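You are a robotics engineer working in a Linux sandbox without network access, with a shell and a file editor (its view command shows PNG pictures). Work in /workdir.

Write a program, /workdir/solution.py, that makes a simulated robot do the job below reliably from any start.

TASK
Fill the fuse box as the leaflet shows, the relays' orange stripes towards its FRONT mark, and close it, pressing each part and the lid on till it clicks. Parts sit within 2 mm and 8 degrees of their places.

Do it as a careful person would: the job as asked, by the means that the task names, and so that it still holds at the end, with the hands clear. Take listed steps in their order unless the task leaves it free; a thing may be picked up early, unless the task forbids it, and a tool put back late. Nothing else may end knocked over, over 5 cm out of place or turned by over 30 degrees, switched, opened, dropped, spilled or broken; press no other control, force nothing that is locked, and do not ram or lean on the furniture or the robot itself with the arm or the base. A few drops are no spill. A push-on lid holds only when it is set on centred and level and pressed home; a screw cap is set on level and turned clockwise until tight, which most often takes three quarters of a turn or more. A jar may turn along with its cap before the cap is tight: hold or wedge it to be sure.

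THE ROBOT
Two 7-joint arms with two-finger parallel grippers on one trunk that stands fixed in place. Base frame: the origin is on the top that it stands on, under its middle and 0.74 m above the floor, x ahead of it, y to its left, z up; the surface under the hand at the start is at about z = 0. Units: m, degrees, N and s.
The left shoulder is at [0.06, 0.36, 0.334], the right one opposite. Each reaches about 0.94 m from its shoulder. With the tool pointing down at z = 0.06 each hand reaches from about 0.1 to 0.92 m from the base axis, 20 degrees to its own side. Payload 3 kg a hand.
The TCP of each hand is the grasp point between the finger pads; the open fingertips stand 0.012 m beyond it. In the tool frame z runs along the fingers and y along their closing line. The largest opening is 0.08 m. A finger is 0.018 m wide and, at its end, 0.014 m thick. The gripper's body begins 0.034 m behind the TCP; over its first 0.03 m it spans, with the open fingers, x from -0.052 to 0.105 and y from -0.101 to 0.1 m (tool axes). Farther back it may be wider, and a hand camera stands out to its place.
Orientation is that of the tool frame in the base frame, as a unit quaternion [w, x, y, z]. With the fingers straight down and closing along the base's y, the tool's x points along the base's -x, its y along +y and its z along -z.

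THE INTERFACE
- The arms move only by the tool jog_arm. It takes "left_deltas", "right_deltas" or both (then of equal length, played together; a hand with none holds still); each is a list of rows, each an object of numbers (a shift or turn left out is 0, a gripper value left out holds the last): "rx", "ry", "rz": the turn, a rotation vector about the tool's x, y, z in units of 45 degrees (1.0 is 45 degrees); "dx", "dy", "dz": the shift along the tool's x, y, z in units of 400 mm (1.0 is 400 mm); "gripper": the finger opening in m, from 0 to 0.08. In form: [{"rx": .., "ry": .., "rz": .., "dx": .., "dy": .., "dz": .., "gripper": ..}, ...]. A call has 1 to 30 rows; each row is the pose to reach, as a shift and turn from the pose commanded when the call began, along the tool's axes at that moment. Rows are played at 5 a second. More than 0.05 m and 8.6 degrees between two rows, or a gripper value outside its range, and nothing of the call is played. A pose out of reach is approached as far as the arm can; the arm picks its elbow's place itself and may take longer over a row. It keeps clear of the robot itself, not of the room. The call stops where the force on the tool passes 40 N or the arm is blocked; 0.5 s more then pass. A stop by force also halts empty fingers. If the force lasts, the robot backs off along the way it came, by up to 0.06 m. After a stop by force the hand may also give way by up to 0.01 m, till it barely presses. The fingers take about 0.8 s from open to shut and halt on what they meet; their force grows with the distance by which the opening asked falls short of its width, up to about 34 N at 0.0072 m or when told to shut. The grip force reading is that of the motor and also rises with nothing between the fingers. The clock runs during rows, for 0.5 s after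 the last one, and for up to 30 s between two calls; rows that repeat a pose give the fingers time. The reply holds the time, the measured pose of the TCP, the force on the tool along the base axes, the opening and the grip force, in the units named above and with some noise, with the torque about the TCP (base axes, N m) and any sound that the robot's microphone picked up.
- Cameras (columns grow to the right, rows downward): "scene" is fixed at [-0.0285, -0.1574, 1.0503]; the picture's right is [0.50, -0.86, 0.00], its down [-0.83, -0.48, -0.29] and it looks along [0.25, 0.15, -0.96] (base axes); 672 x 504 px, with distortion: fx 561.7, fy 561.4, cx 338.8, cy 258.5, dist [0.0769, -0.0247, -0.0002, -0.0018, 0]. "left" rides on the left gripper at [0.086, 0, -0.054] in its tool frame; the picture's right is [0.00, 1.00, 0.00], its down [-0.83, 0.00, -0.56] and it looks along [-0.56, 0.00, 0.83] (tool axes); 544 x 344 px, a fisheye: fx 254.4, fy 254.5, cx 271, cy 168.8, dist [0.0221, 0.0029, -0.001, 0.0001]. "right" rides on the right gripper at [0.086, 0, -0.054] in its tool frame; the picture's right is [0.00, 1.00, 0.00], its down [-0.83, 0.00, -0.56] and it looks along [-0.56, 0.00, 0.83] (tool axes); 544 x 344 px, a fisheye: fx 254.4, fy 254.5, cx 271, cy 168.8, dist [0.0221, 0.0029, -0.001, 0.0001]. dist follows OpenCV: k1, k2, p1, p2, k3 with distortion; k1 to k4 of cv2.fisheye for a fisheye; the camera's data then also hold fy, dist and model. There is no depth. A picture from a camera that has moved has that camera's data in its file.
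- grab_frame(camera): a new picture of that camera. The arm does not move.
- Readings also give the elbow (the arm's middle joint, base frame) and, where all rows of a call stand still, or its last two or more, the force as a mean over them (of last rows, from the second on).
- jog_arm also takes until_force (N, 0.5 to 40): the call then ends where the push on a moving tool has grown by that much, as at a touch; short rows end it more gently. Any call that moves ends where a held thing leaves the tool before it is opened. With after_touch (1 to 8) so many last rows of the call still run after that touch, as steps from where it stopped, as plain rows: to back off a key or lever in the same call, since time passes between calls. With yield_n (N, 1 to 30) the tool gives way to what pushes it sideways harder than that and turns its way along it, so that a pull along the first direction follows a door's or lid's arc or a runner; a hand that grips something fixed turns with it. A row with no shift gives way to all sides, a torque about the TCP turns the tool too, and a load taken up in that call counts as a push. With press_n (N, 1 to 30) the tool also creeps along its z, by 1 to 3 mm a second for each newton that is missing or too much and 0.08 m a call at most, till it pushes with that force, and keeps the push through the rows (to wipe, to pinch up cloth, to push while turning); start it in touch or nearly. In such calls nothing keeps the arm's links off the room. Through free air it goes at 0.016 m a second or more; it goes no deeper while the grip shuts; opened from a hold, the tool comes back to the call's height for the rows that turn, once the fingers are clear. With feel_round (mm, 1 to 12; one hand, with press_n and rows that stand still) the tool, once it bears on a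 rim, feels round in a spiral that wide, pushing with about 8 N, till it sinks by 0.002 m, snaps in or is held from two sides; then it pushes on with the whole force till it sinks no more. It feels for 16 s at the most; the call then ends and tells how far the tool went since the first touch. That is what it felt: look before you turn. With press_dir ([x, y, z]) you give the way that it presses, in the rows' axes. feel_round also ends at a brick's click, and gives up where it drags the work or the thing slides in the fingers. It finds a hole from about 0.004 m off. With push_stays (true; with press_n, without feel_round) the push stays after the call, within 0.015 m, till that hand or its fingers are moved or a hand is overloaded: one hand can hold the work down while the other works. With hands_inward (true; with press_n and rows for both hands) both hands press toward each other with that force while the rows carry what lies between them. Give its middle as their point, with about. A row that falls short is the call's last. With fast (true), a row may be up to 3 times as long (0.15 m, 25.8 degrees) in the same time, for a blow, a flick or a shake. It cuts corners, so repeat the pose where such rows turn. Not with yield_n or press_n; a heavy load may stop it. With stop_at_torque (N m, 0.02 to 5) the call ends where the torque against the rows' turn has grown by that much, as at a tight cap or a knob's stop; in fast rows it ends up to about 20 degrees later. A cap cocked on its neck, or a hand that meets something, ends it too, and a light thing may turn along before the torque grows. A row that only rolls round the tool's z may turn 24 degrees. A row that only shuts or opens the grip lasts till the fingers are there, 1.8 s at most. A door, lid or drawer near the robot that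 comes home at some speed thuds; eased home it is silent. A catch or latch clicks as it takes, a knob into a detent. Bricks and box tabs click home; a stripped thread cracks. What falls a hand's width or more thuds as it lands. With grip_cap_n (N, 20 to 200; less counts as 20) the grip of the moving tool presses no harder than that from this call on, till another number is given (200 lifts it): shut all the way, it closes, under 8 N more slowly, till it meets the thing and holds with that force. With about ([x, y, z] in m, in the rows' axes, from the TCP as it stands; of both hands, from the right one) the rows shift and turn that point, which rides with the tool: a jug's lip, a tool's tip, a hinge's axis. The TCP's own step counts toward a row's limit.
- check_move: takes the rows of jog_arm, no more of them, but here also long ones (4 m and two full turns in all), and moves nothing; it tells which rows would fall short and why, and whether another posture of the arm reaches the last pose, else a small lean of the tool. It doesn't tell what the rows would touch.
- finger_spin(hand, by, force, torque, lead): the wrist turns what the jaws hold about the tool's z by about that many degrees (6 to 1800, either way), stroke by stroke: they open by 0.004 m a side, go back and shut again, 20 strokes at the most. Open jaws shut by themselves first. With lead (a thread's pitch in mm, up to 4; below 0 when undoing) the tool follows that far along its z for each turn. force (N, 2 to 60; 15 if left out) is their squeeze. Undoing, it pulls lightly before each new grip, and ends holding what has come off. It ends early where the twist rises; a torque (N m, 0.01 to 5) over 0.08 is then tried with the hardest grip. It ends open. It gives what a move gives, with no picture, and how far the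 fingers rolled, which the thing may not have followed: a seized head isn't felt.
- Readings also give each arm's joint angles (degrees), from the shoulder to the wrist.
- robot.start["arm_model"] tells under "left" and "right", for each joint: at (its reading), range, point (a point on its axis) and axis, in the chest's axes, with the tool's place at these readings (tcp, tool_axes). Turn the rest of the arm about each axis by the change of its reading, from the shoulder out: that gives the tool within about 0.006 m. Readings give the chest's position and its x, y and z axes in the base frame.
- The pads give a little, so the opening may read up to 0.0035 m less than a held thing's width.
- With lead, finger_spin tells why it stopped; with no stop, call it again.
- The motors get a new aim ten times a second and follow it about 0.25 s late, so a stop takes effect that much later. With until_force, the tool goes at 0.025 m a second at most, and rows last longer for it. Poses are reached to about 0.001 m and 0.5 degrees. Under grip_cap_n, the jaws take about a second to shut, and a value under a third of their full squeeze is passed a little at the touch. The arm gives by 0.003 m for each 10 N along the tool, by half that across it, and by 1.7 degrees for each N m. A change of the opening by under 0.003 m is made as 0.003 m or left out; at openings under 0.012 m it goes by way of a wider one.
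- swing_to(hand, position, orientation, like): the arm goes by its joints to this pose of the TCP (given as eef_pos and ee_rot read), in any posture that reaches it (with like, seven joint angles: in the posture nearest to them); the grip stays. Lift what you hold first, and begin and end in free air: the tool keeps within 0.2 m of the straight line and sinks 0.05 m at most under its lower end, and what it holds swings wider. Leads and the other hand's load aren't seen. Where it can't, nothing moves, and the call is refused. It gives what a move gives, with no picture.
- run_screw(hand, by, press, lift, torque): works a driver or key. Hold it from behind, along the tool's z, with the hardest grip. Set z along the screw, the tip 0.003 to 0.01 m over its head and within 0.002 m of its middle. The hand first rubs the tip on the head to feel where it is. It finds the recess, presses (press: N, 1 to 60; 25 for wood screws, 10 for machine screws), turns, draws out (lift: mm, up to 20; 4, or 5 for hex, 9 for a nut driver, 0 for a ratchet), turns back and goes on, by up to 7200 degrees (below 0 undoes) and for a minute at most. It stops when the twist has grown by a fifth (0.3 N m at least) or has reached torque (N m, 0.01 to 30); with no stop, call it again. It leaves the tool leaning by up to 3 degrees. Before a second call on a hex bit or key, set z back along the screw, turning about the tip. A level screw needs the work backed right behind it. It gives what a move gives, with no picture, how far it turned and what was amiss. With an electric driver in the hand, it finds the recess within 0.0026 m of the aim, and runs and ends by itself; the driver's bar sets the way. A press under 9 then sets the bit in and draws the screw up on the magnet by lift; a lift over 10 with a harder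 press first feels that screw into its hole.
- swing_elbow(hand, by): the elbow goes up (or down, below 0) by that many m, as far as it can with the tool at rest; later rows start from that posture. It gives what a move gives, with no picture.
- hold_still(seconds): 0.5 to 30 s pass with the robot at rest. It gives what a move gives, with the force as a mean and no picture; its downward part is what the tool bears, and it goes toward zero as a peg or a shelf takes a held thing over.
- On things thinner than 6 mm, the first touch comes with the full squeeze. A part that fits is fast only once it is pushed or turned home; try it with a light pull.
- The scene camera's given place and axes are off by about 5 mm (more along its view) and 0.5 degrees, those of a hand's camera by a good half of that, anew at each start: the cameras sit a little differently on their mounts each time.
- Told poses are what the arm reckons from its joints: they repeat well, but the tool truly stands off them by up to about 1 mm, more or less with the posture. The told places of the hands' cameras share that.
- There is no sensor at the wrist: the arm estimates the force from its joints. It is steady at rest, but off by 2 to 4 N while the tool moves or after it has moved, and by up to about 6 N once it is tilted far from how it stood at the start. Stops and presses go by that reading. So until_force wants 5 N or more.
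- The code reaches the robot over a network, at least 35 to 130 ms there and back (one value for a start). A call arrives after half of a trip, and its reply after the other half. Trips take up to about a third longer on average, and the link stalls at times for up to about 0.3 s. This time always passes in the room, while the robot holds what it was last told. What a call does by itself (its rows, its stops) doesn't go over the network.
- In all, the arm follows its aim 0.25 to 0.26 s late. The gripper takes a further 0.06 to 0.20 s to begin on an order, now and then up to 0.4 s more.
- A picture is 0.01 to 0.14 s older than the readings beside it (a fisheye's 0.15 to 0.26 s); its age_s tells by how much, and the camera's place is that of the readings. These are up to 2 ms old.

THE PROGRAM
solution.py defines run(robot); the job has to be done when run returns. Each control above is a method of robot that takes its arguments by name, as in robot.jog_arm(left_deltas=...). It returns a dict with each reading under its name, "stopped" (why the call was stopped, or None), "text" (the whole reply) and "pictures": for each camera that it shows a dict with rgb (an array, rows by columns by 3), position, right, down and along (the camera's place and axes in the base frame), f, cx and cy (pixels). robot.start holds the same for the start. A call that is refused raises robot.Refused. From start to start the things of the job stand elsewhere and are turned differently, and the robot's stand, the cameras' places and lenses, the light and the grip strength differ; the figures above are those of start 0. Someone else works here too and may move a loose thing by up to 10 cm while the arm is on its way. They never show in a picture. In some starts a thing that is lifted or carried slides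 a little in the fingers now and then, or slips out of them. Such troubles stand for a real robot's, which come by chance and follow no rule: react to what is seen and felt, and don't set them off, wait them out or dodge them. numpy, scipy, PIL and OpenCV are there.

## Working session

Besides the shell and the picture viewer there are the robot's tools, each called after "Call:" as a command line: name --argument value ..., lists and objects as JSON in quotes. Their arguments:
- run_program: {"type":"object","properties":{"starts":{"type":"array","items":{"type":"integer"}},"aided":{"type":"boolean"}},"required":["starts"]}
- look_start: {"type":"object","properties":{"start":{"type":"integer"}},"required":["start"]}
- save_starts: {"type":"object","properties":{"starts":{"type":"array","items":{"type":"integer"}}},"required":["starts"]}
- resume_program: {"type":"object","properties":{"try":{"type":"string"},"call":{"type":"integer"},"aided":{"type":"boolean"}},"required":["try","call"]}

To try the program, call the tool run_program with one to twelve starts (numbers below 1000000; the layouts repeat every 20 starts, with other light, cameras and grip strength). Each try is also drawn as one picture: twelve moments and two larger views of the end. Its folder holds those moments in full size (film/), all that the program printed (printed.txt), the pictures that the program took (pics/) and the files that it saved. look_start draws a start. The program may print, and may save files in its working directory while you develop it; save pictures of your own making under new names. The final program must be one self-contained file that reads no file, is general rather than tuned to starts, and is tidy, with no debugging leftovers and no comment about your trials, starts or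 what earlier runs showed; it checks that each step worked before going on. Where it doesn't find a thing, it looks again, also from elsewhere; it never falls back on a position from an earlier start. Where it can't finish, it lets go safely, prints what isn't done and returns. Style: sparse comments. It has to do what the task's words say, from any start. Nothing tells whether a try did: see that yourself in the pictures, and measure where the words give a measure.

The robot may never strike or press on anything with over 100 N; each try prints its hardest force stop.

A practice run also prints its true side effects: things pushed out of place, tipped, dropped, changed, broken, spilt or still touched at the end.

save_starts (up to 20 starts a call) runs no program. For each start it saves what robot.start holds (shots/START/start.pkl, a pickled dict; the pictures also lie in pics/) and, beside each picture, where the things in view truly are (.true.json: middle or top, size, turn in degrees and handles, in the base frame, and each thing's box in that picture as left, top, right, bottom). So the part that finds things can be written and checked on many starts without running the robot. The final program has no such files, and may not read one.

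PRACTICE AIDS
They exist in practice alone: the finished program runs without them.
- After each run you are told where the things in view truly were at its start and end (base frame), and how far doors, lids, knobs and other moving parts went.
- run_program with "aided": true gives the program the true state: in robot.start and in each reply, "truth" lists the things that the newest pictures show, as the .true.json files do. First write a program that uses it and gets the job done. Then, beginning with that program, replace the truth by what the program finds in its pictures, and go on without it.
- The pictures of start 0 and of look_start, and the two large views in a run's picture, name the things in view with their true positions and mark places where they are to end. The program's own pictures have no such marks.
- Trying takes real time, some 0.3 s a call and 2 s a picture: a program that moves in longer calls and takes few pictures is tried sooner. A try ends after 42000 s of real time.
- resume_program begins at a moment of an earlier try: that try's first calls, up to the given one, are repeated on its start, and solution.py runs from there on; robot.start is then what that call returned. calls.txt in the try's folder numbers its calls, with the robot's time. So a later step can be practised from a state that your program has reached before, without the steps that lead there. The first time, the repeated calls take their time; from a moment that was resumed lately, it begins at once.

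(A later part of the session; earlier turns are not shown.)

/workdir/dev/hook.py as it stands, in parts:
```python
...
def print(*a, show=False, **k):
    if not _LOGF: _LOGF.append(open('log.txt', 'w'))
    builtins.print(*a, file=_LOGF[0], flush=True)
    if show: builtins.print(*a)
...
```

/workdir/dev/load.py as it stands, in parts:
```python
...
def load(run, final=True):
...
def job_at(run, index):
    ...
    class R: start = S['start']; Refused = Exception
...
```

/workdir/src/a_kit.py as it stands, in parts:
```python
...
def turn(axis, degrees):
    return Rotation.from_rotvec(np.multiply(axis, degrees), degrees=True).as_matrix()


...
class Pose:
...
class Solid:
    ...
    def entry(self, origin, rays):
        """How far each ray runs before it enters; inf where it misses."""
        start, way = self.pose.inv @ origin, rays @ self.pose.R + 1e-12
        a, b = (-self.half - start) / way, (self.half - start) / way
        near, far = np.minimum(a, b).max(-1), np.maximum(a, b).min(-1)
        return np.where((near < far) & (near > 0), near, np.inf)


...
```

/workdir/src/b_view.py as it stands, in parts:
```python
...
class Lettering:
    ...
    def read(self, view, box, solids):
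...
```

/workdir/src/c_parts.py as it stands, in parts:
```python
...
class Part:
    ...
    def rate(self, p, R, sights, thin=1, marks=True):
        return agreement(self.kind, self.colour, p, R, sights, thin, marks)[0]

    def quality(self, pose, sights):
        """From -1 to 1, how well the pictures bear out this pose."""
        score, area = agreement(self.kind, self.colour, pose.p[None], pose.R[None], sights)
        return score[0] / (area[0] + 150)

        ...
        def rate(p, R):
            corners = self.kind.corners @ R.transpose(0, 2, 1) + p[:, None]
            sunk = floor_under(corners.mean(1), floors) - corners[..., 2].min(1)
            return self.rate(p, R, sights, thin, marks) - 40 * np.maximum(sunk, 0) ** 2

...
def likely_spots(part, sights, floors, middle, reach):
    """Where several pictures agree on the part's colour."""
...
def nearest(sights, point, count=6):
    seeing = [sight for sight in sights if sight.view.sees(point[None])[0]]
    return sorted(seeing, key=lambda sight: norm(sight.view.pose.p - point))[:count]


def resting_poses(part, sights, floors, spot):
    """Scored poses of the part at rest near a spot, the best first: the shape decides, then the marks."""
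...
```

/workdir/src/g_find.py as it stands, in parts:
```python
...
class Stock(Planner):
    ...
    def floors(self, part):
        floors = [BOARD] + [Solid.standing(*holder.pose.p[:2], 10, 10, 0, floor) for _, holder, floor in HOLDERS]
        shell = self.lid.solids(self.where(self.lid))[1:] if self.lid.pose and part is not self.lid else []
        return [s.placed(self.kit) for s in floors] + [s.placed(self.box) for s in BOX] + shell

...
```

```bash
cd /workdir && cat src/h_job.py; cat dev/hook.py; cat build.sh
```

```text
# ---------------------------------------------------------------- handling the parts

# Where a part is offered to its socket, along and across the pads.
OFFERS = ((0, 0), (1.6, 0), (-1.6, 0), (0, 1.2), (0, -1.2), (3.2, 0), (-3.2, 0))


def squared(kind, held, width):
    """A part's pose in the tool's frame once the pads have centred and aligned it."""
    across = held.R[:, np.abs(held.R[1]).argmax()]
    R = Rotation.align_vectors([Y * np.sign(across[1])], [across])[0].as_matrix() @ held.R
    middle = -Z * (kind.height if width == kind.height else kind.size[2]) / 2
    return Pose((held @ middle) * (1, 0, 1) - R @ middle, R)


def turned_to(kind, pose, R):
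    """The pose with its body's middle in the same place, but in another attitude."""
    return Pose(pose @ kind.body.pose.p - R @ kind.body.pose.p, R)


def fingertips_on(point, R):
    """The tool's pose with its closed fingertips on a point: flat, or by their lower edge where it leans."""
    edge = -9 * np.sign(R[2, 0]) * (abs(R[2, 0]) > 0.1)
    return Pose(point - R @ (edge, 0, TIP), R)


class Job(Stock):
    def __init__(self, robot):
        super().__init__(robot)
        self.load = None

    def hold(self, arm, part, pose, width):
        self.load, part.pose = (arm, part, squared(part.kind, arm.pose.inv @ pose, width)), None
        print("held", self.load[2].p, turn_of(self.load[2].R @ DOWN))

    def sight_in(self, arm, tool, opening):
        """Come to stand over a grasp, looking at it from above and from the side."""
        back = max(45, CRUISE - 4 + TIP - tool.p[2])
        looks = [tool @ Pose((shift, 0, -back)) for shift in (-55, -35, 25, 0)]
        self.travel(arm, looks[np.argmax(self.strain(arm, looks, opening) < 3)], grip=opening)
        views = [arm.look()]
        arm.move(tool @ Pose(-Z * back))
        arm.move(tool @ Pose(-Z * 32))
        return views + [arm.look()]

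    def approach(self, part, plan):
        """Measure the part from over it; gives its pose and the tool's."""
        arm, pose, opening = plan.arm, self.where(part), plan.grasp.opening(plan.gap) * bool(plan.gap)
        self.take_turn(arm)
        sights = self.sights(self.sight_in(arm, pose @ plan.grasp.tool, opening), part)
        fine = self.measure(part, pose, sights, flat=np.abs(pose.R[2]).max() > 1 - 1e-7)
        pose = turned_to(part.kind, fine, turn(Z, turn_of(fine.R @ pose.R.T)[2]) @ pose.R)
        tool = pose @ plan.grasp.tool
        if pose.R[2, 2] > 0.95:
            pose = part.right_way_round(pose, sights)
        part.pose = self.kit.inv @ pose
        return pose, tool

    def close_on(self, arm, part, tool, width):
        arm.move(tool @ Pose(-Z * 16))
        if arm.touch(tool, 6) and arm.pose.gap(tool)[0] > 2:
            arm.move(tool @ Pose(-Z * 30))
            raise Setback(f"the fingers met something beside the {part.name}")
        self.squeeze(arm, part, width)

    def squeeze(self, arm, part, width):
        arm.grip(0)
        if not -3.6 < arm.opening - width < 1.2:
            arm.grip(width + 8)
            raise Setback(f"the fingers did not close on the {part.name}")

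    def pick(self, part, plan):
        pose, tool = self.approach(part, plan)
        self.close_on(plan.arm, part, tool, plan.grasp.width)
        self.hold(plan.arm, part, pose, plan.grasp.width)
        plan.arm.move(plan.arm.aim + 18 * Z, 6)

    def carry(self, pose):
        """Bring the held part to a pose."""
        arm, part, held = self.load
        self.travel(arm, pose @ held.inv, part.solids(held))
        if arm.opening < 2:
            raise Slipped(f"the {part.name} slipped out of the fingers")

    def let_go(self, pose, rises=(4, 11, 18, 18)):
        arm, part, _ = self.load
        eased, opening = Pose(arm.pose.p, arm.aim.R), max(arm.opening + 7, 13)
        arm.play([eased + rise * Z for rise in (0, 0, 0, *rises)], [None] * 2 + [opening] * (1 + len(rises)))
        self.load, part.pose = None, self.kit.inv @ pose

    def lower(self, pose):
        arm, _, held = self.load
        self.carry(pose + 12 * Z)
        arm.touch(pose @ held.inv + -5 * Z)

    def set_down(self, pose):
        self.lower(pose)
        self.let_go(pose)

    def parking(self, attitude, tools):
        """A free place on the board for the held part where its hand easily takes these poses on it."""
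        arm, part, _ = self.load
        poses, costs = zip(*self.free_poses(part, attitude, self.obstacles()))
        poses = [self.kit @ pose for pose in poses]
        costs += sum(self.strain(arm, [pose @ tool + 10 * Z for pose in poses], 40) for tool in tools)
        return poses[np.argmin(costs + np.array([(pose @ tools[0]).gap(arm.pose)[1] / 600 for pose in poses]))]

    def regrip(self):
        """Stand the held part on the board and take it anew, upright and at a known depth."""
        arm, part, held = self.load
        grasp = self.fitting_grasp(part, arm, held.inv)[1]
        pose = self.parking(Pose(), [held.inv, grasp.tool])
        self.lower(pose)
        print("regrip touch %.1f" % arm.over(pose @ held.inv))
        self.let_go(pose, rises=[0])
        arm.move(pose @ grasp.tool, 3)
        self.squeeze(arm, part, grasp.width)
        self.hold(arm, part, pose, grasp.width)
        pose = self.measure(part, pose, self.sights([arm.look()], part), flat=True, least=0)
        self.hold(arm, part, pose, grasp.width)
        arm.move(arm.aim + 18 * Z, 6)

    def drag(self, part, plan):
        arm, shift = plan.arm, self.kit.R @ (plan.goal.p - part.pose.p)
        _, tool = self.approach(part, plan)
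        arm.move(tool + 6 * Z)
        arm.touch(tool + -3 * Z)
        arm.press([tool] * 3 + along([tool, tool + shift], 2), 7)
        arm.move(arm.aim + 20 * Z)
        part.pose = plan.goal
        self.search(part)

    def hand_over(self, plan):
        giver, part, held = self.load
        taker, opening = self.other(giver), plan.taking.opening(4)
        tool = plan.meeting @ plan.grasp.tool
        self.travel(giver, tool @ Pose(-100 * Z), part.solids(held))
        self.travel(taker, plan.meeting @ plan.taking.tool @ Pose(-140 * Z), grip=opening)
        giver.move(tool)
        pose, views = giver.pose @ held, []
        for offset in ((-55, 0, -50), (0, 0, -32)):
            taker.move(pose @ plan.taking.tool @ Pose(offset))
            views.append(taker.look())
        hand = [solid.placed(giver.pose, "grey") for solid in fingers(giver.opening) + PALM]
        sights = self.sights(views, part, hand)
        fine = self.measure(part, pose, sights)
        pose = fine if pose.gap(fine)[1] > 4 else turned_to(part.kind, fine, pose.R)
        self.close_on(taker, part, pose @ plan.taking.tool, plan.taking.width)
        self.hold(taker, part, part.right_way_round(pose, sights), plan.taking.width)
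        giver.grip(plan.grasp.opening(3))
        giver.move(giver.aim @ Pose(-15 * Z), 8)
        giver.move(giver.aim @ Pose(-110 * Z))
        self.take_turn(taker)

    def line_up(self):
        """Bring the held part over its socket and find the box anew from there; gives the part's goal."""
        arm, part, held = self.load
        strain, place = self.socket_option(part, arm, Grasp(held.inv, arm.opening + 1))
        if strain > 4:
            raise Setback(f"the {part.name} does not go in the way it is held")
        self.carry(self.box @ place + (part.depth + 8) * Z)
        view = arm.look()
        hiding = self.obstacles() + part.solids(view.tool @ held)[:1 if part.kind is LID else None]
        box, count = self.lettering.fit(view, self.box, hiding)
        print("insert", part.name, arm.side, "labels", count, box.p - self.box.p, box.p - self.kit.p, turn_of(box.R @ self.kit.R.T))
        if count < 4:
            raise Setback("the box is not where it was")
        self.box = levelled(box)
        return self.box @ place

    def offer(self, goal):
        """Lower the held part with a light push, also a little aside; gives the tool's goal where it goes in."""
        arm, part, held = self.load
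        home, heights = goal @ held.inv, []
        across = home.R[:, 1] * (1, 1, 0)
        for along_pads, across_pads in OFFERS:
            spot = home + along_pads * np.cross(Z, across) + across_pads * across
            arm.move(spot + (part.depth + 3 + 3 * bool(heights)) * Z)
            arm.press([spot] * int(part.depth / 2.5 + 4), 7)
            heights.append(arm.over(spot))
            print("offer", (along_pads, across_pads), "%.1f" % heights[-1])
            if heights[-1] < max(part.kind.entry, heights[0] - 1.8):
                return spot
        arm.move(home + (part.depth + 8) * Z)

    def insert(self):
        """Set the held part into its socket, let go of it, and press it home."""
        arm, part, _ = self.load
        home = self.offer(goal := self.line_up())
        if not home and part.kind is not LID:
            self.regrip()
            home = self.offer(goal := self.line_up())
        if not home:
            raise Setback(f"the {part.name} does not find its socket")
        stuck = max(arm.over(home) - 1, 2)
        arm.press([home] * 6, 20)
        print("pressed %.1f" % arm.over(home), self.link.clicked)
        if arm.over(home) > stuck:
            arm.wiggle(home, 14, 1.6)
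            arm.press([home] * 4, 21)
        self.let_go(goal + max(arm.over(home), 0) * Z)
        self.press_home(arm, part, goal, arm.aim.R)

    def press_home(self, arm, part, goal, R):
        """Press on the part with the closed fingertips till it clicks."""
        top, log = fingertips_on(goal.p, R), []
        arm.grip(0)
        arm.move(top + arm.over(top) * Z)
        arm.press([top] * int(arm.over(top) / 2.5 + 2), 8)
        log.append("f%.1f" % arm.over(top))
        if arm.over(top) < part.kind.entry + 0.3:
            arm.press([top] * 6, 28)
            for radius in (0, 1.2, 2):
                log.append("t%.1f%s" % (arm.over(top), "*" * self.link.clicked))
                if self.link.clicked and arm.over(top) < 1.2:
                    break
                if radius:
                    arm.wiggle(top, 20, radius)
                arm.shove(top, 35)
        part.pose = self.kit.inv @ goal + arm.over(top) * Z
        part.home = self.link.clicked and arm.over(top) < 1.2
        print("RESULT", part.name, arm.side, *log, "e%.1f" % arm.over(top), "HOME" if part.home else "FAILED")
        self.link.clicked &= not part.home
        arm.move(arm.aim + 22 * Z)
        if not part.home:
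            raise Setback(f"the {part.name} did not click home")

    def press_again(self, part):
        """Where the part already stands in its socket, press it home; tells whether it did stand there."""
        for goal in [self.box @ place for place in part.places]:
            off = self.where(part).p - goal.p
            if norm(off[:2]) < 2 and off[2] < part.kind.entry - 0.5 and goal.gap(self.where(part))[1] < 7:
                tops = [fingertips_on(goal.p + 18 * Z, goal.R @ grasp.tool.R)
                        for lean in LEANS for grasp in top_grasps(part.kind, part.kind.bite, lean)]
                strain = np.array([self.strain(arm, tops, 0) for arm in self.arms]) + np.linspace(0, 1, len(tops))
                arm, top = self.arms[strain.min(1).argmin()], tops[strain.min(0).argmin()]
                self.take_turn(arm)
                self.travel(arm, top, grip=0)
                self.press_home(arm, part, goal, top.R)
        return part.home

    def plan(self, part, now, later):
        plan = self.plan_aside(part, now, later) or self.plan_drag(part, now)
        if not plan:
            raise Setback(f"no way to take the {part.name}")
        return plan

    def advance(self, part, plan):
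        print("PLAN", part.name, plan.action, plan.arm.side, "%.1f" % plan.cost)
        part.tried.append((plan.arm, plan.grasp))
        if plan.action == "drag":
            return self.drag(part, plan)
        self.pick(part, plan)
        if plan.action == "aside":
            return self.set_down(self.kit @ plan.goal)
        if plan.action == "pass":
            self.hand_over(plan)
            self.regrip()
        self.insert()

    def come_clear(self):
        """Draw back after a setback and put down what is held."""
        for arm in self.arms:
            arm.aim = arm.pose
            if arm.pose.gap(arm.home)[0] > 10:
                with suppress(Setback):
                    arm.move(arm.aim @ Pose(-30 * Z), 8)
        if self.load:
            arm, _, held = self.load
            self.take_turn(arm)
            self.set_down(self.parking(self.kit.inv @ arm.pose @ held, [held.inv]))

    def persist(self, part, step):
        """Repeat a step for a part until it reports success, recovering from setbacks."""
        trouble = None if part.pose else "unseen"
        for _ in range(10):
            try:
                if trouble:
                    self.come_clear()
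                    self.check_box()
                    self.search(part)
                    trouble = None
                if step(part):
                    return
            except Setback as setback:
                trouble = setback
                if self.load and (isinstance(setback, Slipped) or self.load[0].opening < 2):
                    arm, _, held = self.load
                    self.load, part.pose = None, self.kit.inv @ arm.pose @ held
                print("SETBACK", setback, show=True)
        raise Setback(f"the {part.name} could not be fitted ({trouble})")

    def make_room(self, part):
        """Move a lying part that could not be taken once the box fills up."""
        filled, now = [FILLED_BOX.placed(self.box)], self.obstacles(but=part)
        later = self.obstacles(but=part, gone=self.parts[:self.parts.index(part)]) + filled
        if part.pose.R[2, 2] > 0.95 or self.plan_fitting(part, part.pose, later) or self.plan_aside(part, later, later):
            return True
        self.advance(part, self.plan(part, now, now + filled))

    def fit(self, part):
        if not part.home and not self.press_again(part):
            solids = self.obstacles(but=part)
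            self.advance(part, self.plan_fitting(part, part.pose, solids) or self.plan(part, solids, solids))
        return part.home

    def withdraw(self):
        for arm in sorted(self.arms, key=lambda arm: arm.pose.p[2]):
            self.travel(arm, arm.home)


def run(robot):
    job = Job(robot)
    try:
        job.register()
        job.survey()
        for part in job.parts:
            job.persist(part, job.make_room)
        for part in job.parts:
            job.persist(part, job.fit)
    except Setback as setback:
        print(f"Stopped: {setback}. Not fitted:", ", ".join(part.name for part in job.parts if not part.home), show=True)
        with suppress(Setback):
            job.come_clear()
    with suppress(Setback):
        job.withdraw()


import pickle, time, traceback, builtins
_LOGF = []
def print(*a, show=False, **k):
    if not _LOGF: _LOGF.append(open('log.txt', 'w'))
    builtins.print(*a, file=_LOGF[0], flush=True)
    if show: builtins.print(*a)
np.set_printoptions(precision=2, suppress=True, linewidth=200)
LOG = dict(views=[], notes=[])
_call, _look = Link.call, Arm.look
TRUTH = {}
NCALL = [0]
def call(self, name, **kw):
    try:
        r = _call(self, name, **kw)
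    except Setback as e:
        NCALL[0] += 1; print('  REFUSED', e); raise
    NCALL[0] += 1
    if name == 'grab_frame': TRUTH['last'] = r.get('truth')
    elif name == 'check_move':
        if 'short' in r['text']: print('  check', r['text'][:130])
    else:
        hs = [h for h in ('left', 'right') if h + '_deltas' in kw or kw.get('hand') == h]
        for h in hs:
            P = told_pose(r, h)
            heard = [l for l in r['text'].split('\n') if l.startswith('heard')]
            print('  %d %.0fs %s %s%s p%s r%s F%s w%.1f J%s %s %s' % (NCALL[0], r['time_s'], h[0], name[:3], len(kw.get(h + '_deltas', ())), P.p.round(1), turn_of(P.R @ DOWN.T).round(1),
                  np.round(r[h + '_wrist_force']).astype(int), r[h + '_gripper_width'] * 1e3, np.round(r[h + '_joint angles']).astype(int), (r['stopped'] or '')[:110], heard or ''))
    return r
def look(self):
    v = _look(self)
    v.index = len(LOG['views'])
    LOG['views'].append(dict(side=self.side, tool=(v.tool.p, v.tool.R), bias=self.bias.copy(), mount=(self.mount.p, self.mount.R), opening=v.opening, truth=TRUTH['last'], call=NCALL[0]))
    print('  %d view %d' % (NCALL[0], v.index))
    return v
Link.call, Arm.look = call, look
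_register = Bench.register
def register(self):
    LOG['job'] = None
    _register(self)
    LOG['kit'] = (self.kit.p, self.kit.R)
    LOG['arms'] = {a.side: (a.bias, a.mount.p, a.mount.R) for a in self.arms}
    LOG['first'] = len(LOG['views'])
    print('kit', self.kit.p, turn_of(self.kit.R), [(a.bias, a.mount.p, turn_of((CAMERA.inv @ a.mount).R)) for a in self.arms])
Bench.register = register
def _pk(P): return P and (P.p, P.R)
def checkpoint(job, tag):
    LOG.setdefault('states', []).append(dict(tag=tag, call=NCALL[0], kit=_pk(job.kit), box=_pk(job.box), clicked=job.link.clicked, room=_pk(job.room[0].pose @ ROOM[0].pose.inv), start=START[0],
        parts=[(_pk(p.pose), p.home) for p in job.parts], arms=[(a.bias.copy(), _pk(a.mount), _pk(a.aim)) for a in job.arms],
        load=job.load and (job.arms.index(job.load[0]), job.parts.index(job.load[1]), _pk(job.load[2]))))
    LOG['looks'] = job.lettering.looks
    print('CHECK', len(LOG['states']) - 1, tag, 'call', NCALL[0])
    pickle.dump(LOG, open('log.pkl', 'wb'))
START = [None]
_init = Job.__init__
def init(self, robot):
    S = globals().get('STATE')
    if not S:
        START[0] = {k: v for k, v in robot.start.items() if k not in ('pictures', 'truth')}
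        return _init(self, robot)
    class R: start = S['start']
    START[0] = S['start']; NCALL[0] = S['call']
    _init(self, R); self.link.robot = robot
    self.link.reading = robot.start if 'left_eef_pos' in robot.start else robot.hold_still(seconds=0.5)
    self.kit = Pose(*S['kit']); self.room = [s.placed(Pose(*S['room'])) for s in ROOM]
    self.box = Pose(*S['box']); self.lettering.looks = S['looks'].astype(np.float32); self.link.clicked = S['clicked']
    for p, (P, h) in zip(self.parts, S['parts']): p.pose, p.home = P and Pose(*P), h
    for a, (b, m, aim) in zip(self.arms, S['arms']): a.bias, a.mount, a.aim = b, Pose(*m), Pose(*aim)
    if S['load']: self.load = (self.arms[S['load'][0]], self.parts[S['load'][1]], Pose(*S['load'][2]))
    LOG['kit'] = S['kit']; LOG['first'] = 0
    self.register = lambda: None
    if S['tag'] != 'survey': self.survey = lambda: None
Job.__init__ = init
def _wrap(name):
    f = getattr(Job, name)
    def g(self, *a, **k):
        checkpoint(self, ' '.join([name] + [x.name for x in a if isinstance(x, Part)]))
        return f(self, *a, **k)
    setattr(Job, name, g)
for _n in ('survey', 'advance', 'hand_over', 'regrip', 'insert', 'search'): _wrap(_n)
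_run = run
def run(robot):
    t = time.time(); c = time.process_time()
    try: _run(robot)
    except Exception:
        print(''.join(l for l in traceback.format_exc().splitlines(True) if '~~' not in l and '^^' not in l)[-420:], show=True)
    finally:
        pickle.dump(LOG, open('log.pkl', 'wb')); print('real %.0f cpu %.0f views %d' % (time.time() - t, time.process_time() - c, len(LOG['views'])), show=True)
#!/bin/bash
# build.sh [extra dev files...] : sources + extras + logging hook ; build.sh final : sources only
cd /workdir
if [ "$1" = final ]; then cat src/*.py > solution.py; else cat src/*.py "$@" dev/hook.py > solution.py; fi
python -c "import ast;ast.parse(open('solution.py').read())"
```

```bash
cd /workdir && ls dev && cat dev/edit.py dev/load.py dev/picks.py dev/brief.py dev/lg.sh dev/resume.py; ls runs | tail -30
```

```text
ba.pkl
ba.py
ba2.pkl
ba2.py
base.py
boxplan.npy
brief.py
collect.py
colours.pkl
edge.py
edit.py
exp1.py
exp2.py
exp3.py
exp4.py
hook.py
kin.py
layouts.pkl
layouts_all.pkl
lg.sh
load.py
loose.py
m0.pkl
picks.py
plantest.py
ptest.py
resume.py
show.py
state.py
vis.py
def edit(p,*pairs):
    p='/workdir/'+p; s=open(p).read()
    for a,b in pairs:
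        if isinstance(a,tuple):
            i=s.index(a[0]); k=s.index(a[1],i) if a[1] else len(s); s=s[:i]+b+s[k:]
        else:
            assert s.count(a)==1,(p,a,s.count(a)); s=s.replace(a,b)
    open(p,'w').write(s)
import pickle, json, glob, os, re, sys, time
import numpy as np, cv2
np.set_printoptions(precision=2, suppress=True, linewidth=200)
for _f in sorted(glob.glob('/workdir/src/*.py')): exec(compile(open(_f).read(), _f, 'exec'))
def load(run, final=True):
    d = '/workdir/runs/' + run
    L = pickle.load(open(d + '/log.pkl', 'rb'))
    fs = [f for f in sorted(glob.glob(d + '/pics/*.png'), key=lambda f: int(os.path.basename(f).split('_')[0])) if not os.path.basename(f).startswith('000') and 'scene' not in f]
    vs = []
    for f, e in zip(fs, L['views']):
        j = json.load(open(f[:-4] + '.json')); j['rgb'] = cv2.imread(f)[..., ::-1].copy()
        tool, mount = Pose(*e['tool']), Pose(*e['mount'])
        if final and 'arms' in L:
            b, mp, mR = L['arms'][e['side']]
            tool, mount = tool + (b - e['bias']), Pose(mp, mR)
        v = View(j, tool, mount, e['opening']); v.side = e['side']; v.truth = e['truth']; v.file = f; v.index = len(vs); v.entry = e
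        vs.append(v)
    return L, vs
def tile(ims, cols):
    h = max(i.shape[0] for i in ims); w = max(i.shape[1] for i in ims)
    ims = [np.pad(i, ((0, h - i.shape[0] + 2), (0, w - i.shape[1] + 2), (0, 0))) for i in ims]
    ims += [ims[0] * 0] * (-len(ims) % cols)
    return np.vstack([np.hstack(ims[i:i + cols]) for i in range(0, len(ims), cols)])
def save(im, name='/workdir/v.png'): cv2.imwrite(name, np.clip(im, 0, 255).astype(np.uint8)[..., ::-1])
def crop(v, P, half=24, sc=5, solids=(), dots=()):
    """Perspective crop about a 3D point, half = mm."""
    d = P - v.pose.p; dist = norm(d); a = d / dist
    r = np.cross(v.pose.R[:, 1], a); r /= norm(r); dn = np.cross(a, r)
    n = int(2 * half * sc); g = (np.arange(n) - (n - 1) / 2) / sc
    pts = P + g[None, :, None] * r + g[:, None, None] * dn
    px = v.project(pts).astype(np.float32)
    im = cv2.remap(np.ascontiguousarray(v.rgb), px[..., 0], px[..., 1], cv2.INTER_CUBIC)
    def to(Q):
        q = Q - v.pose.p; q = q * (dist / (q @ a))[..., None]
        return np.stack([q @ r, q @ dn], -1) * sc + (n - 1) / 2
    for s in solids:
        e = s.pose.inv @ v.pose.p
        for ax in range(3):
            b, c = (ax + 1) % 3, (ax + 2) % 3
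            for sb in (-1, 1):
                for sc_ in (-1, 1):
                    if e[b] * sb > s.half[b] or e[c] * sc_ > s.half[c]:
                        u = np.zeros((2, 3)); u[:, b] = sb; u[:, c] = sc_; u[:, ax] = (-1, 1)
                        q = (to(s.pose @ (u * s.half)) * 16).round().astype(int)
                        cv2.line(im, tuple(q[0].tolist()), tuple(q[1].tolist()), (255, 0, 255), 1, cv2.LINE_AA, 4)
    for Q in dots: cv2.circle(im, tuple(to(Q).round().astype(int).tolist()), 3, (0, 255, 255), -1)
    return im
def closest(vs, P, n):
    return sorted([v for v in vs if v.sees(P[None]).all()], key=lambda v: norm(v.pose.p - P))[:n]
def job_at(run, index):
    L = pickle.load(open('/workdir/runs/%s/log.pkl' % run, 'rb')); S = L['states'][index]
    class R: start = S['start']; Refused = Exception
    j = Job(R); j.kit = Pose(*S['kit']); j.box = Pose(*S.get('box', S['kit'])); j.room = [s.placed(Pose(*S['room'])) for s in ROOM]
    for p, (P, h) in zip(j.parts, S['parts']): p.pose, p.home = P and Pose(*P), h
    for a, (b, m, aim) in zip(j.arms, S['arms']): a.bias, a.mount, a.aim = b, Pose(*m), Pose(*aim)
    if 'looks' in L: j.lettering.looks = L['looks']
    if S['load']: j.load = (j.arms[S['load'][0]], j.parts[S['load'][1]], Pose(*S['load'][2]))
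    return j
def inserts(run):
    L = open('/workdir/runs/%s/log.txt' % run).read().split('\n')
    return [int([l for l in L[:i] if ' view ' in l][-1].split()[-1]) for i, l in enumerate(L) if l.startswith('insert')]
exec(open('/workdir/dev/load.py').read())
def picks(run):
    """(job, part, views, truth centre) for each approach of a run."""
    L, vs = load(run)
    for i, S in enumerate(L['states']):
        if S['tag'].startswith('advance'):
            j = job_at(run, i); nxt = L['states'][i + 1]['call'] if i + 1 < len(L['states']) else 1e9
            views = [v for v in vs if S['call'] < v.entry['call'] <= nxt][:2]
            if len(views) < 2: continue
            cands = [p for p in j.parts if p.name == S['tag'][8:] and p.pose and not p.home]
            part = min(cands, key=lambda p: norm(j.where(p).p - views[1].tool.p))
            mid = j.where(part) @ (0, 0, -part.kind.height / 2)
            T = [t for t in views[1].truth or [] if t['name'] == part.name and norm(np.multiply(t['centre'], 1000) - mid) < 12]
            yield j, part, views, T and T[0]
# brief.py RUN... : one line per attempt
import sys, re
for run in sys.argv[1:]:
    out = []; t = 0
    for l in open('/workdir/runs/%s/log.txt' % run):
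        m = re.match(r'  (\d+) (\d+)s', l)
        if m: n, t = m.groups()
        w = l.split()
        if l.startswith('PLAN'): out.append('\n%s %ss %s' % (n, t, ' '.join(x[:5] for x in w[1:] if x not in ('fuse', 'relay'))))
        elif l.startswith('measure'): out.append(re.search(r'q\S+', l).group(0))
        elif l.startswith('insert'): out.append('L' + w[w.index('labels') + 1])
        elif l.startswith('offer'): out.append('o' + w[-1])
        elif l.startswith('regrip'): out.append('RG' + w[-1])
        elif l.startswith('pressed'): out.append('p' + w[1] + '*' * (w[2] == 'True'))
        elif l.startswith('RESULT'): out.append(' '.join(x for x in w[3:] if x not in ('fuse', 'relay', 'left', 'right')))
        elif l.startswith('SETBACK'): out.append('\n   !%s %s' % (n, ' '.join(w[1:])))
        elif l.startswith('find'): out.append('find' + re.sub(r'array|\s+', ' ', l[l.index('['):]).replace('  ', ' ')[:75])
        elif l.startswith('Stopped') or l.startswith('real'): out.append('\n' + l.strip()[:100])
    print(run, ' '.join(out))
#!/bin/bash
# lg.sh RUN : summary ; lg.sh RUN FROM TO : calls in that range
f=/workdir/runs/$1/log.txt
if [ -z "$2" ]; then grep -v "^  [0-9]\|^kit\|^CHECK\|^  File\|^    " $f | sed 's/array(//g; s/  */ /g; s/\[ /[/g; s/ \]/]/g' | cut -c1-190
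else awk -v a=$2 -v b=$3 '/^  [0-9]+ /{n=$1} n>=a && n<=b' $f | sed 's/array(//g; s/  */ /g; s/\[ /[/g; s/ \]/]/g' | { [ -n "$4" ] && cat || sed 's/J\[[^]]*\]//'; } | cut -c1-200; fi
# resume.py RUN INDEX : writes dev/state.py
import pickle, sys, base64
L = pickle.load(open('/workdir/runs/%s/log.pkl' % sys.argv[1], 'rb'))
S = L['states'][int(sys.argv[2])]
import numpy as np
S['looks'] = (L['looks'] / (np.abs(L['looks']).max((1, 2), keepdims=True) + 1e-12)).astype(np.float16)
open('/workdir/dev/state.py', 'w').write('\n\nimport pickle, base64\nSTATE = pickle.loads(base64.b64decode(%r))\n' % base64.b64encode(pickle.dumps(S)))
print(S['tag'], 'call', S['call'])
013_start108
013_start109
014_start102
014_start110
014_start111
014_start112
014_start113
014_start114
014_start115
014_start116
014_start117
014_start118
014_start119
015_start118
016_start16
017_start104
017_start105
018_start105
019_start105
020_start103
020_start104
020_start114
021_start114
022_start102
023_start202
023_start205
023_start209
024_start202
024_start205
024_start209
```

```bash
cd /workdir && python dev/brief.py 024_start205 | cut -c1-260 | head -60; grep -n -B3 "^offer" runs/024_start205/log.txt | sed 's/J\[[^]]*\]//; s/  */ /g' | grep -A1 "jog[6-9]\|jog1[0-9]" | head -50 | cut -c1-150
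```

```text
024_start205 
84 146s black cube fit right 0.9 q0.86 L24 o6.6 p3.6 f3.5 t-0.1* e-0.1 HOME 
111 186s grey cube fit right 0.9 q0.60 L22 o7.2 p3.9 f3.8 t0.0* e0.0 HOME 
135 222s black cube fit right 0.9 q0.81 L24 o6.6 p3.7 f3.8 t-0.1* e-0.1 HOME 
160 258s blue micro fit right 0.9 q0.84 L24 o7.7 p4.1 f3.9 t0.0* e0.0 HOME 
184 293s white micro fit right 1.0 q0.82 L23 o7.5 p4.0 f3.7 t-0.1* e-0.1 HOME 
208 328s blue micro fit left 1.0 q0.84 L18 o9.8 p4.0 f4.2 t-0.2* e-0.2 HOME 
235 370s green cartr fit right 1.0 q0.53 L16 o5.9 p-0.2* f0.0 t-0.1* e-0.1 HOME 
262 411s pink cartr fit left 1.0 q0.59 L17 o6.5 p0.1* f0.9 t-0.4* e-0.4 HOME 
290 454s yello cartr fit left 1.0 q0.58 L20 o6.5 p0.0* f0.0 t-0.1* e-0.1 HOME 
315 490s blue cartr fit left 1.0 q0.58 L21 o6.7 p0.7* f0.3 t-0.1* e-0.1 HOME 
340 526s red cartr fit left 1.0 q0.51 L19 o6.2 p-0.0* f0.1 t-0.1* e-0.1 HOME 
366 561s red blade fit left 1.6 q0.60 L12 o6.6 o6.7 o7.5 o6.3 o6.8 o9.0 o9.9 RG-0.2 q0.57 L21 o6.3 o7.3 o7.4 o8.1 o9.2 o9.6 o9.7 
   !432 the red blade fuse does not find its socket q-0.13 find[2069] ( ([208.89, 217.91, 14.5 ]), ([ 0.49, -0.87, -0. ]), ([0.87, 0.49, 0 
458 708s red blade pass left 3.6 q0.68 q0.43 RG0.6 q0.55 L20 o6.3 o6.3 o7.1 o5.9 p3.4 f3.6 t0.0* e0.0 HOME 
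518 808s blue blade fit left 1.2 q0.63 L23 o6.7 o7.3 o6.9 o6.2 o7.0 o7.9 o10.2 RG0.4 q0.60 L18 o6.5 o6.4 o6.8 o6.3 o8.9 o10.2 o10.6 
   !587 the blue blade fuse does not find its socket q-0.02 find[2214] ( ([183.53, 193.21, 14.5 ]), ([ 0.5 , -0.86, 0. ]), ([ 0.86, 0.5 , - 
613 966s blue blade pass left 3.6 q0.82 q0.43 RG-0.8 q0.58 L20 o6.3 o6.6 o6.6 o6.8 o6.2 o7.3 o7.4 RG0.1 q0.58 L20 o6.2 o6.7 o7.0 o6.8 o6.2 o7.3 o7.6 
   !703 the blue blade fuse does not find its socket q0.76 
727 1161s blue blade fit right 1.0 q0.66 L20 o6.2 o6.3 o6.0 p5.4 f2.9 t0.2* e0.2 HOME 
764 1223s orang blade fit left 1.1 q0.66 L22 o7.1 o6.7 o7.0 o7.2 o6.0 p2.1* f2.0 t0.5* e0.5 HOME 
801 1284s yello blade fit left 1.0 q0.68 L22 o6.2 o6.8 o6.3 o6.7 o6.6 o11.2 o6.9 RG0.0 q0.58 L23 o6.0 p2.8 f2.3 t0.4* e0.4 HOME 
859 1372s red blade fit left 1.0 
   !866 the left hand fell short q0.45 
878 1408s red blade fit left 1.0 q0.73 L21 o3.3 p2.8 f5.9 t3.4 t2.6 t2.2 e0.4 HOME 
914 1463s green blade fit left 1.0 q0.40 L21 o6.1 o6.3 o6.8 o6.0 p5.6 f2.4 t2.0 t1.1* e1.1 HOME 
949 1518s brown blade fit left 1.0 q0.50 L19 o6.3 o6.8 o6.8 o6.3 o7.5 o7.8 o7.8 RG0.4 q0.49 L19 o6.5 o6.2 o7.1 o6.3 o6.1 o6.4 o9.7 
   !1010 the brown blade fuse does not find its socket q-0.37 find[1625, 632, 489] ( ([200.81, 215.5 , 14.5 ]), ([ 0., -1., -0.]), ([1., 0.,  
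1038 1657s brown blade aside right 5.9 q0.86 
1059 1705s brown blade pass right 3.6 q0.56 q0.58 RG0.4 q-0.01 
   !1100 the brown blade fuse is not where it was seen q0.08 find[1840, 626, 602] ( ([166.24, 176.59, 14.5 ]), ([-0.51, 0.86, -0. ]), ([ 0.8 
1131 1822s brown blade aside right 5.3 q0.51 
1152 1870s brown blade pass right 3.6 q0.82 q0.51 RG0.3 q0.22 L19 o6.2 o6.5 o6.9 o6.3 o6.6 o7.7 o9.7 RG-0.0 q0.51 L19 o6.4 o6.2 o7.3 o5.9 p5.7 f2.3 t0.1* e0.1 HOME 
1244 2016s blue blade fit left 1.0 q0.68 L17 o6.4 o6.2 o7.4 o6.1 o6.3 o7.0 o10.8 RG-0.2 q0.55 L19 o6.0 o6.3 o6.6 o6.5 o6.3 o7.7 o7.6 
   !1310 the blue blade fuse does not find its socket q-0.29 find[2210] ( ([176.5 , 139.68, 14.5 ]), ([-0.01, -1. , 0. ]), ([ 1. , -0.01, -0 
1338 2168s blue blade aside right 6.0 q0.90 
1359 2216s blue blade pass right 3.6 q0.76 q0.70 RG0.5 q0.56 L14 o6.8 o6.5 o7.6 o6.8 o6.7 o6.8 o7.5 RG-0.1 q0.58 L14 o6.1 o6.4 o7.2 o6.9 o6.3 o7.1 o11.2 
   !1453 the blue blade fuse does not find its socket q-0.09 find[2226] ( ([182.46, 192.66, 14.5 ]), ([ 0.5 , -0.87, 0. ]), ([ 0.87, 0.5 , - 
1480 2419s blue blade pass left 4.4 q0.84 q0.67 RG-0.7 q0.56 L25 o5.8 p2.3 f1.8 t-0.3* e-0.3 HOME 
1534 2508s black lid fit right 0.8 q0.96 L21 o1.6 p0.5* f0.5 t0.5* e0.5 HOME 
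real 5183 cpu 163 views 179
84- 102 173s r jog13 p[298.5 76. 72.9] r[ -0.2 0.5 -179.8] F[ 0 -1 6] w26.9 
85:offer (0, 0) 6.6
--
118- 128 211s r jog13 p[297.9 32.9 74. ] r[ 0. 0. 90.2] F[0 0 6] w26.9 
119:offer (0, 0) 7.2
--
151- 153 247s r jog13 p[297.5 -13.2 73.5] r[-0.1 -0.1 90.2] F[-1 -1 4] w26.9 
152:offer (0, 0) 6.6
--
183- 177 282s r jog13 p[297.7 -48.3 72.8] r[-0.1 -0.1 90.2] F[-2 -1 6] w21.3 
184:offer (0, 0) 7.7
--
215- 201 318s r jog13 p[297.4 -76.2 72.4] r[ 0.1 -0.3 90.2] F[-2 1 6] w21.3 
216:offer (0, 0) 7.5
--
248- 227 358s l jog13 p[ 297.5 -103.8 75.8] r[ -0.1 -0.3 -90.2] F[-1 0 6] w21.3 
249:offer (0, 0) 9.8
--
282- 255 401s r jog7 p[256.4 77.2 71.6] r[ 0. 0.1 90.4] F[-2 -3 6] w10.9 
283:offer (0, 0) 5.9
--
316- 283 444s l jog7 p[256.1 33.8 74.1] r[ -0.4 -0.1 -90. ] F[-2 2 6] w10.9 
317:offer (0, 0) 6.5
--
348- 308 480s l jog7 p[256.1 -10.2 74.1] r[ 0.1 0.3 -90.2] F[-1 2 6] w10.9 
349:offer (0, 0) 6.5
--
380- 333 515s l jog7 p[256. -53.2 73.5] r[ -0. 0.1 -90. ] F[0 2 7] w10.9 
381:offer (0, 0) 6.7
--
412- 358 550s l jog7 p[256.2 -95.8 71.8] r[ -0. 0.1 -90.2] F[-1 2 5] w10.9 
413:offer (0, 0) 6.2
--
446- 385 589s l jog8 p[217.7 84.6 70.8] r[ 0.2 -0.2 -179.9] F[1 0 6] w3.8 
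447:offer (0, 0) 6.6
--
449- 387 592s l jog8 p[218.9 84.4 70.9] r[ 0.2 -0.2 -179.9] F[ 0 -1 5] w3.8 
450:offer (1.6, 0) 6.7
--
452- 389 595s l jog8 p[215.3 84.6 71.7] r[ 0.2 -0.2 -180. ] F[-1 0 4] w3.8 
453:offer (-1.6, 0) 7.5
--
455- 391 598s l jog8 p[217.1 83.8 70.5] r[ 0.2 -0. -179.9] F[-1 4 7] w3.8 
456:offer (0, 1.2) 6.3
--
458- 393 601s l jog8 p[217.1 85.2 71. ] r[ 0.2 -0.2 -179.9] F[0 2 4] w3.8 
459:offer (0, -1.2) 6.8
--
461- 395 604s l jog8 p[220. 84.8 73.2] r[ 0.2 -0.2 -179.9] F[1 0 1] w3.8 
462:offer (3.2, 0) 9.0
```

```bash
cd /workdir && grep -B2 "REFUSED a part\|left the tool" runs/*/log.txt | sed 's/J\[[^]]*\]//; s/  */ /g' | cut -c1-170 | head -40; grep -l "left the tool" runs/*/*.txt | head -20
```

```text
runs/020_start114/log.txt- 183 383s r jog5 p[ 268.2 -155.3 91.4] r[ 0. 15.2 -0.9] F[ 0 -1 -4] w3.6 
runs/020_start114/log.txt-CHECK 8 hand_over call 183
runs/020_start114/log.txt: 184 385s r jog6 p[ 268.6 -155.4 147.1] r[ 0. 15.2 -1. ] F[-2 0 -2] w0.0 stopped in row 6 (right hand): the held thing left the tool; the comman
--
runs/023_start209/log.txt-CHECK 4 insert call 133
runs/023_start209/log.txt- 134 231s r jog6 p[366.3 225.3 116.2] r[-0.3 0.1 90.3] F[-1 -1 0] w27.0 
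runs/023_start209/log.txt: REFUSED a part slipped out of the fingers
--
runs/024_start209/log.txt- 149 273s r jog5 p[227.4 223.1 68.6] r[-0.1 -0.3 90.2] F[0 0 0] w27.0 
runs/024_start209/log.txt-CHECK 6 insert call 149
runs/024_start209/log.txt: REFUSED a part slipped out of the fingers
--
runs/024_start209/log.txt-held [ 0.44 9.5 10.99] [90. 0.09 -0.09]
runs/024_start209/log.txt- 1319 2270s r jog5 p[430.6 158.3 42.9] r[ 0.1 -0.1 -0.2] F[0 0 0] w17.9 
runs/024_start209/log.txt: REFUSED a part slipped out of the fingers
runs/020_start114/log.txt
```

```bash
cd /workdir && python dev/brief.py 024_start209 024_start202 | cut -c1-230; grep "CHECK" runs/024_start209/log.txt | grep -i "search"
```

```text
024_start209 find[797, 104] ( ([ 75.08, -284.5 , 0. ]), ([ 0., 0., -1.]), ([ 1. , -0.08, 0.  
84 148s black cube fit right 0.9 q0.67 L20 o11.8 o12.1 o7.6 p2.3 f2.1 t0.0* e0.0 HOME 
115 223s grey cube fit right 0.9 q0.53 L26 o10.0 p4.1 f3.9 t0.1* e0.1 HOME 
139 260s black cube fit right 0.9 q0.72 
   !149 a part slipped out of the fingers q-0.77 find[1664, 953] ( ([-24.25, 232.43, 22.57]), ([-0.04, -0.08, -1. ]), ([ 0.01, 1 
160 299s black cube pass right 1.5 q0.82 q0.20 
   !187 the fingers did not close on the black cube relay 
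   !196 no free way for the right hand q0.53 find[6902] ( ([202.16, 234.48, 46.17]), ([-0.1 , 0.02, 0.99]), ([-0.99, 0. , -0 
221 443s black cube fit left 1.5 q0.83 L28 o8.4 p7.9 f7.8 t0.0* e0.0 HOME 
251 500s blue micro fit right 0.9 q0.89 L25 o7.7 p4.0 f3.6 t0.0* e0.0 HOME 
278 544s white micro fit right 1.0 q0.75 L24 o10.5 o7.1 p2.7 f2.6 t-0.2* e-0.2 HOME 
305 584s blue micro fit left 1.0 q0.87 L18 o10.9 o11.3 o9.5 p3.7 f4.2 t0.1* e0.1 HOME 
336 635s green cartr fit right 1.0 q0.47 L18 o5.7 p-0.4* f-0.2 t-0.4* e-0.4 HOME 
364 678s pink cartr fit left 1.0 q0.63 L17 o6.3 p-0.0* f0.4 t0.1* e0.1 HOME 
392 722s yello cartr fit left 1.0 q0.61 L19 o6.6 p-0.1* f0.4 t0.1* e0.1 HOME 
417 759s blue cartr fit left 1.0 q0.44 L19 o6.8 p0.7* f1.0 t0.0* e0.0 HOME 
442 794s red cartr fit left 1.0 q0.57 L18 o6.5 p-0.1* f0.1 t0.0* e0.0 HOME 
468 830s red blade fit left 1.6 q0.59 L21 o6.5 o6.5 o9.0 o6.0 p2.9 f5.5 t2.5 t2.0 t0.5* e0.5 HOME 
504 886s blue blade fit left 1.2 q0.69 L21 o6.0 p2.8 f2.9 t0.3* e0.3 HOME 
530 924s orang blade pass left 2.8 q0.45 q0.64 RG0.7 q0.17 
   !569 the orange blade fuse is not where it was seen q-0.16 find[1768] ( ([202.39, 216.21, 14.5 ]), ([ 0., -1., 0.]), ([ 1., 0., -0.]))  
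597 1060s orang blade aside right 5.9 q0.85 
615 1097s orang blade pass left 3.6 q0.81 q0.68 RG1.0 q0.30 L24 o6.2 o6.9 o7.5 o8.8 o8.4 o9.5 o11.8 RG3.0 q0.27 L25 o6.8 o6.8 o7.9 o7.8 o6.0 p5.9 f5.7 t2.2 t1.3* t0.2* e0.2 HOME 
717 1264s yello blade fit left 1.0 q0.67 L20 o5.9 p3.7 f3.9 t0.5* e0.5 HOME 
747 1311s red blade fit left 1.0 q0.53 L21 o7.6 o7.9 o7.6 o7.5 o7.4 o10.3 o8.0 RG3.1 q0.52 L21 o6.3 o6.8 o6.4 o6.7 o6.7 o7.5 o7.2 
   !809 the red blade fuse does not find its socket q-0.02 find[1808] ( ([208.93, 219.73, 14.5 ]), ([ 0.49, -0.87, 0. ]), ([0.87, 0.49, 0. 
833 1455s red blade pass left 3.6 q0.74 q0.41 RG-1.1 q0.49 L21 o6.9 o7.6 o9.6 o6.1 o6.3 o7.4 o7.3 RG-0.2 q0.49 L19 o6.4 o7.2 o7.7 o8.0 o8.5 o10.1 o7.4 
   !929 the red blade fuse does not find its socket q0.17 find[1780] ( ([164.67, 252.2 , 14.5 ]), ([-0.5 , 0.86, 0. ]), ([0.86, 0.5 , 0.  
957 1673s red blade pass right 3.6 q0.79 q0.46 RG-0.6 q0.51 L21 o7.2 o7.5 o7.6 o7.2 o6.7 o7.8 o7.7 RG0.2 q0.52 L21 o5.8 p3.4 f1.8 t0.3* e0.3 HOME 
1041 1812s green blade fit left 1.0 q0.53 L18 o6.5 o7.4 o6.2 o6.0 p5.9 f5.6 t2.5 t-0.1* e-0.1 HOME 
1077 1865s brown blade fit left 1.0 q0.49 L18 o5.9 p2.8 f2.7 t0.6* e0.6 HOME 
1103 1900s blue blade fit left 1.0 q0.67 L13 o6.2 o6.4 o6.1 o6.2 o6.2 o6.9 o6.9 RG0.7 q0.60 L14 o6.3 o7.0 o6.5 o6.6 o6.4 o9.4 o7.1 
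   !1166 the blue blade fuse does not find its socket q-0.13 find[1874] ( ([209.89, 192.06, 14.5 ]), ([ 0.51, -0.86, 0. ]), ([ 0.86, 0.51, - 
1191 2039s blue blade pass right 3.9 q0.73 q0.71 RG0.1 q0.58 L15 o8.4 o9.5 o8.6 o8.4 o8.1 o9.2 o9.1 RG1.5 q0.61 L13 o6.4 o6.4 o6.7 o6.8 o6.3 o7.5 o7.3 
   !1283 the blue blade fuse does not find its socket q0.44 find[1865] ( ([176.18, 177.34, 14.5 ]), ([0., 1., 0.]), ([ 1., -0., -0.]))  
1306 2239s blue blade aside right 5.9 q0.83 
   !1319 a part slipped out of the fingers q-0.94 find[1912] ( ([177.68, 166. , 14.5 ]), ([ 0.04, -1. , 0. ]), ([ 1. , 0.04, -0.  
1340 2314s blue blade aside right 6.4 q0.83 
1359 2357s blue blade pass right 4.1 q0.84 q0.71 RG0.0 q0.56 L16 o6.3 o6.1 o7.4 o6.2 o5.9 p5.6 f4.1 t2.3 t0.5* e0.5 HOME 
1425 2467s black lid fit left 0.8 q0.80 L22 o1.4 p1.2 f1.9 t1.9* t1.8* t1.8* e1.8 FAILED 
   !1455 the black lid did not click home q0.86 f8.2 e8.2 FAILED 
   !1480 the black lid did not click home q0.70 
1501 2599s black lid fit right 0.8 q0.64 L21 o6.3 o8.2 o9.2 o8.6 o7.3 o10.4 o8.1 
   !1535 the black lid does not find its socket 
   !1539 the right hand was stopped on its way 
   !1544 the right hand was stopped on its way 
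   !1551 the right hand was stopped on its way 
   !1556 the right hand was stopped on its way 
   !1561 the right hand was stopped on its way 
   !1566 the right hand was stopped on its way 
   !1571 the right hand was stopped on its way 
Stopped: the black lid could not be fitted (the right hand was stopped on its way). Not fitted: blac 
real 5443 cpu 230 views 187
024_start202 find[3702] ( ([ 107.47, -159.64, 18. ]), ([-0.05, -1. , 0. ]), ([-0., 0., -1.]) find[2726] ( ([ 72.64, -179.12, 14.5 ]), ([ 0.69, -0.73, 0. ]), ([ 0.73, 0.69,  
82 160s red blade drag left 0.0 q0.87 q0.84 
110 242s black cube fit right 0.9 q0.78 L19 o7.5 p3.8 f4.1 t0.0* e0.0 HOME 
140 306s grey cube fit right 0.9 q0.66 L24 o9.1 p3.9 f4.0 t0.1* e0.1 HOME 
166 345s black cube aside right 1.8 
   !168 no free way for the right hand 
real 400 cpu 95 views 31
CHECK 7 search black cube relay call 156
CHECK 10 search black cube relay call 208
CHECK 36 search orange blade fuse call 583
CHECK 48 search red blade fuse call 819
CHECK 54 search red blade fuse call 942
CHECK 67 search blue blade fuse call 1177
CHECK 73 search blue blade fuse call 1293
CHECK 75 search blue blade fuse call 1326
CHECK 83 search black lid call 1459
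CHECK 84 search black lid call 1487
```

```bash
cd /workdir && cat > dev/t1.py <<'EOF'
exec(open('/workdir/dev/load.py').read())
L, vs = load('024_start209')
S = L['states']; j = job_at('024_start209', 7)
views = [v for v in vs if S[7]['call'] < v.entry['call'] <= S[8]['call']]
print([v.index for v in views]); part = j.parts[2]
print(part.pose.p, [t for t in views[0].truth if 'cube' in t['name']])
sights = j.sights(views, part); floors = j.floors(part)
true = j.kit @ Pose((-28, 235, 49))
for spot in likely_spots(part, sights, floors, j.kit @ (-28, 235, 0), (70, 70)):
    near = nearest(sights, spot + 8 * Z); print('spot', j.kit.inv @ spot, len(near))
    for sc, pose in resting_poses(part, near, floors, spot):
        P = j.kit.inv @ pose
        print('  %.0f' % sc, 'mid', P @ part.kind.body.pose.p, 'up', P.R[:, 2], P.R[:, 0], 'body %.0f' % part.rate(pose.p[None], pose.R[None], near, marks=False)[0], 'q %.2f' % part.quality(pose, near))
for yaw in (0, 90, 180, 270):
    pose = true @ Pose(R=turn(Z, yaw))
    print(yaw, part.rate(pose.p[None], pose.R[None], sights), part.rate(pose.p[None], pose.R[None], sights, marks=False), part.quality(pose, sights))
EOF
python dev/t1.py
```

```text
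[30]
[-26.75 232.56 100.3 ] [{'name': 'black cube relay', 'centre': [0.297, 0.076, 0.045], 'size': [0.028, 0.028, 0.036], 'yaw': -90.0, 'tilt': 0, 'foot_top_z': [0.028, 0.063]}, {'name': 'grey cube relay', 'centre': [0.297, 0.032, 0.045], 'size': [0.028, 0.028, 0.036], 'yaw': -90.0, 'tilt': 0, 'foot_top_z': [0.028, 0.063]}, {'name': 'black cube relay', 'centre': [0.228, 0.224, 0.031], 'size': [0.028, 0.028, 0.036], 'yaw': -87.0, 'tilt': 0, 'foot_top_z': [0.014, 0.049]}]
spot [-30.01 231.01  13.  ] 1
  1695 mid [-20.54 233.77  37.67] up [-0.08 -0.04 -1.  ] [ 0.05  1.   -0.04] body 1210 q 0.68
  1626 mid [-21.93 234.24  38.05] up [-0.02 -0.07 -1.  ] [-0.05 -1.    0.07] body 1120 q 0.61
  1552 mid [-22.29 233.92  37.74] up [-0.08 -0.07 -0.99] [-0.99  0.16  0.07] body 1102 q 0.61
  1549 mid [-22.37 233.42  35.92] up [-0.11 -0.06 -0.99] [ 0.99 -0.1  -0.1 ] body 1199 q 0.70
spot [ -2.01 232.93  12.  ] 1
  1422 mid [-20.74 234.94  33.86] up [-0.03 -0.   -1.  ] [-0.9   0.44  0.03] body 1049 q 0.57
  1219 mid [-20.8  235.01  33.25] up [-0.93  0.36  0.07] [-0.35 -0.93  0.11] body 1048 q 0.63
  1191 mid [-21.54 234.7   36.46] up [-0.94  0.35  0.05] [-0.06 -0.01 -1.  ] body 1078 q 0.60
  1163 mid [-16.74 234.32  33.48] up [-0.19 -0.02 -0.98] [ 0.37  0.92 -0.09] body 840 q 0.52
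spot [-51.96 249.07  12.  ] 1
  1055 mid [-33.08 235.71  24.72] up [ 0.02  0.02 -1.  ] [-0.25  0.97  0.01] body 765 q 0.57
  978 mid [-33.01 234.33  24.75] up [ 0.03 -0.   -1.  ] [0.96 0.3  0.03] body 754 q 0.57
  914 mid [-35.75 235.03  26.67] up [ 0.94  0.34 -0.  ] [ 0.02 -0.06  1.  ] body 498 q 0.36
  -664 mid [-33.4  235.62  29.66] up [-0.   -0.01  1.  ] [0.97 0.25 0.  ] body 692 q 0.44
0 [966.75] [895.71] 0.504672551532842
90 [364.1] [584.33] 0.18241073632356547
180 [61.26] [476.48] 0.029821042727376516
270 [355.8] [651.07] 0.17515566990717935
```

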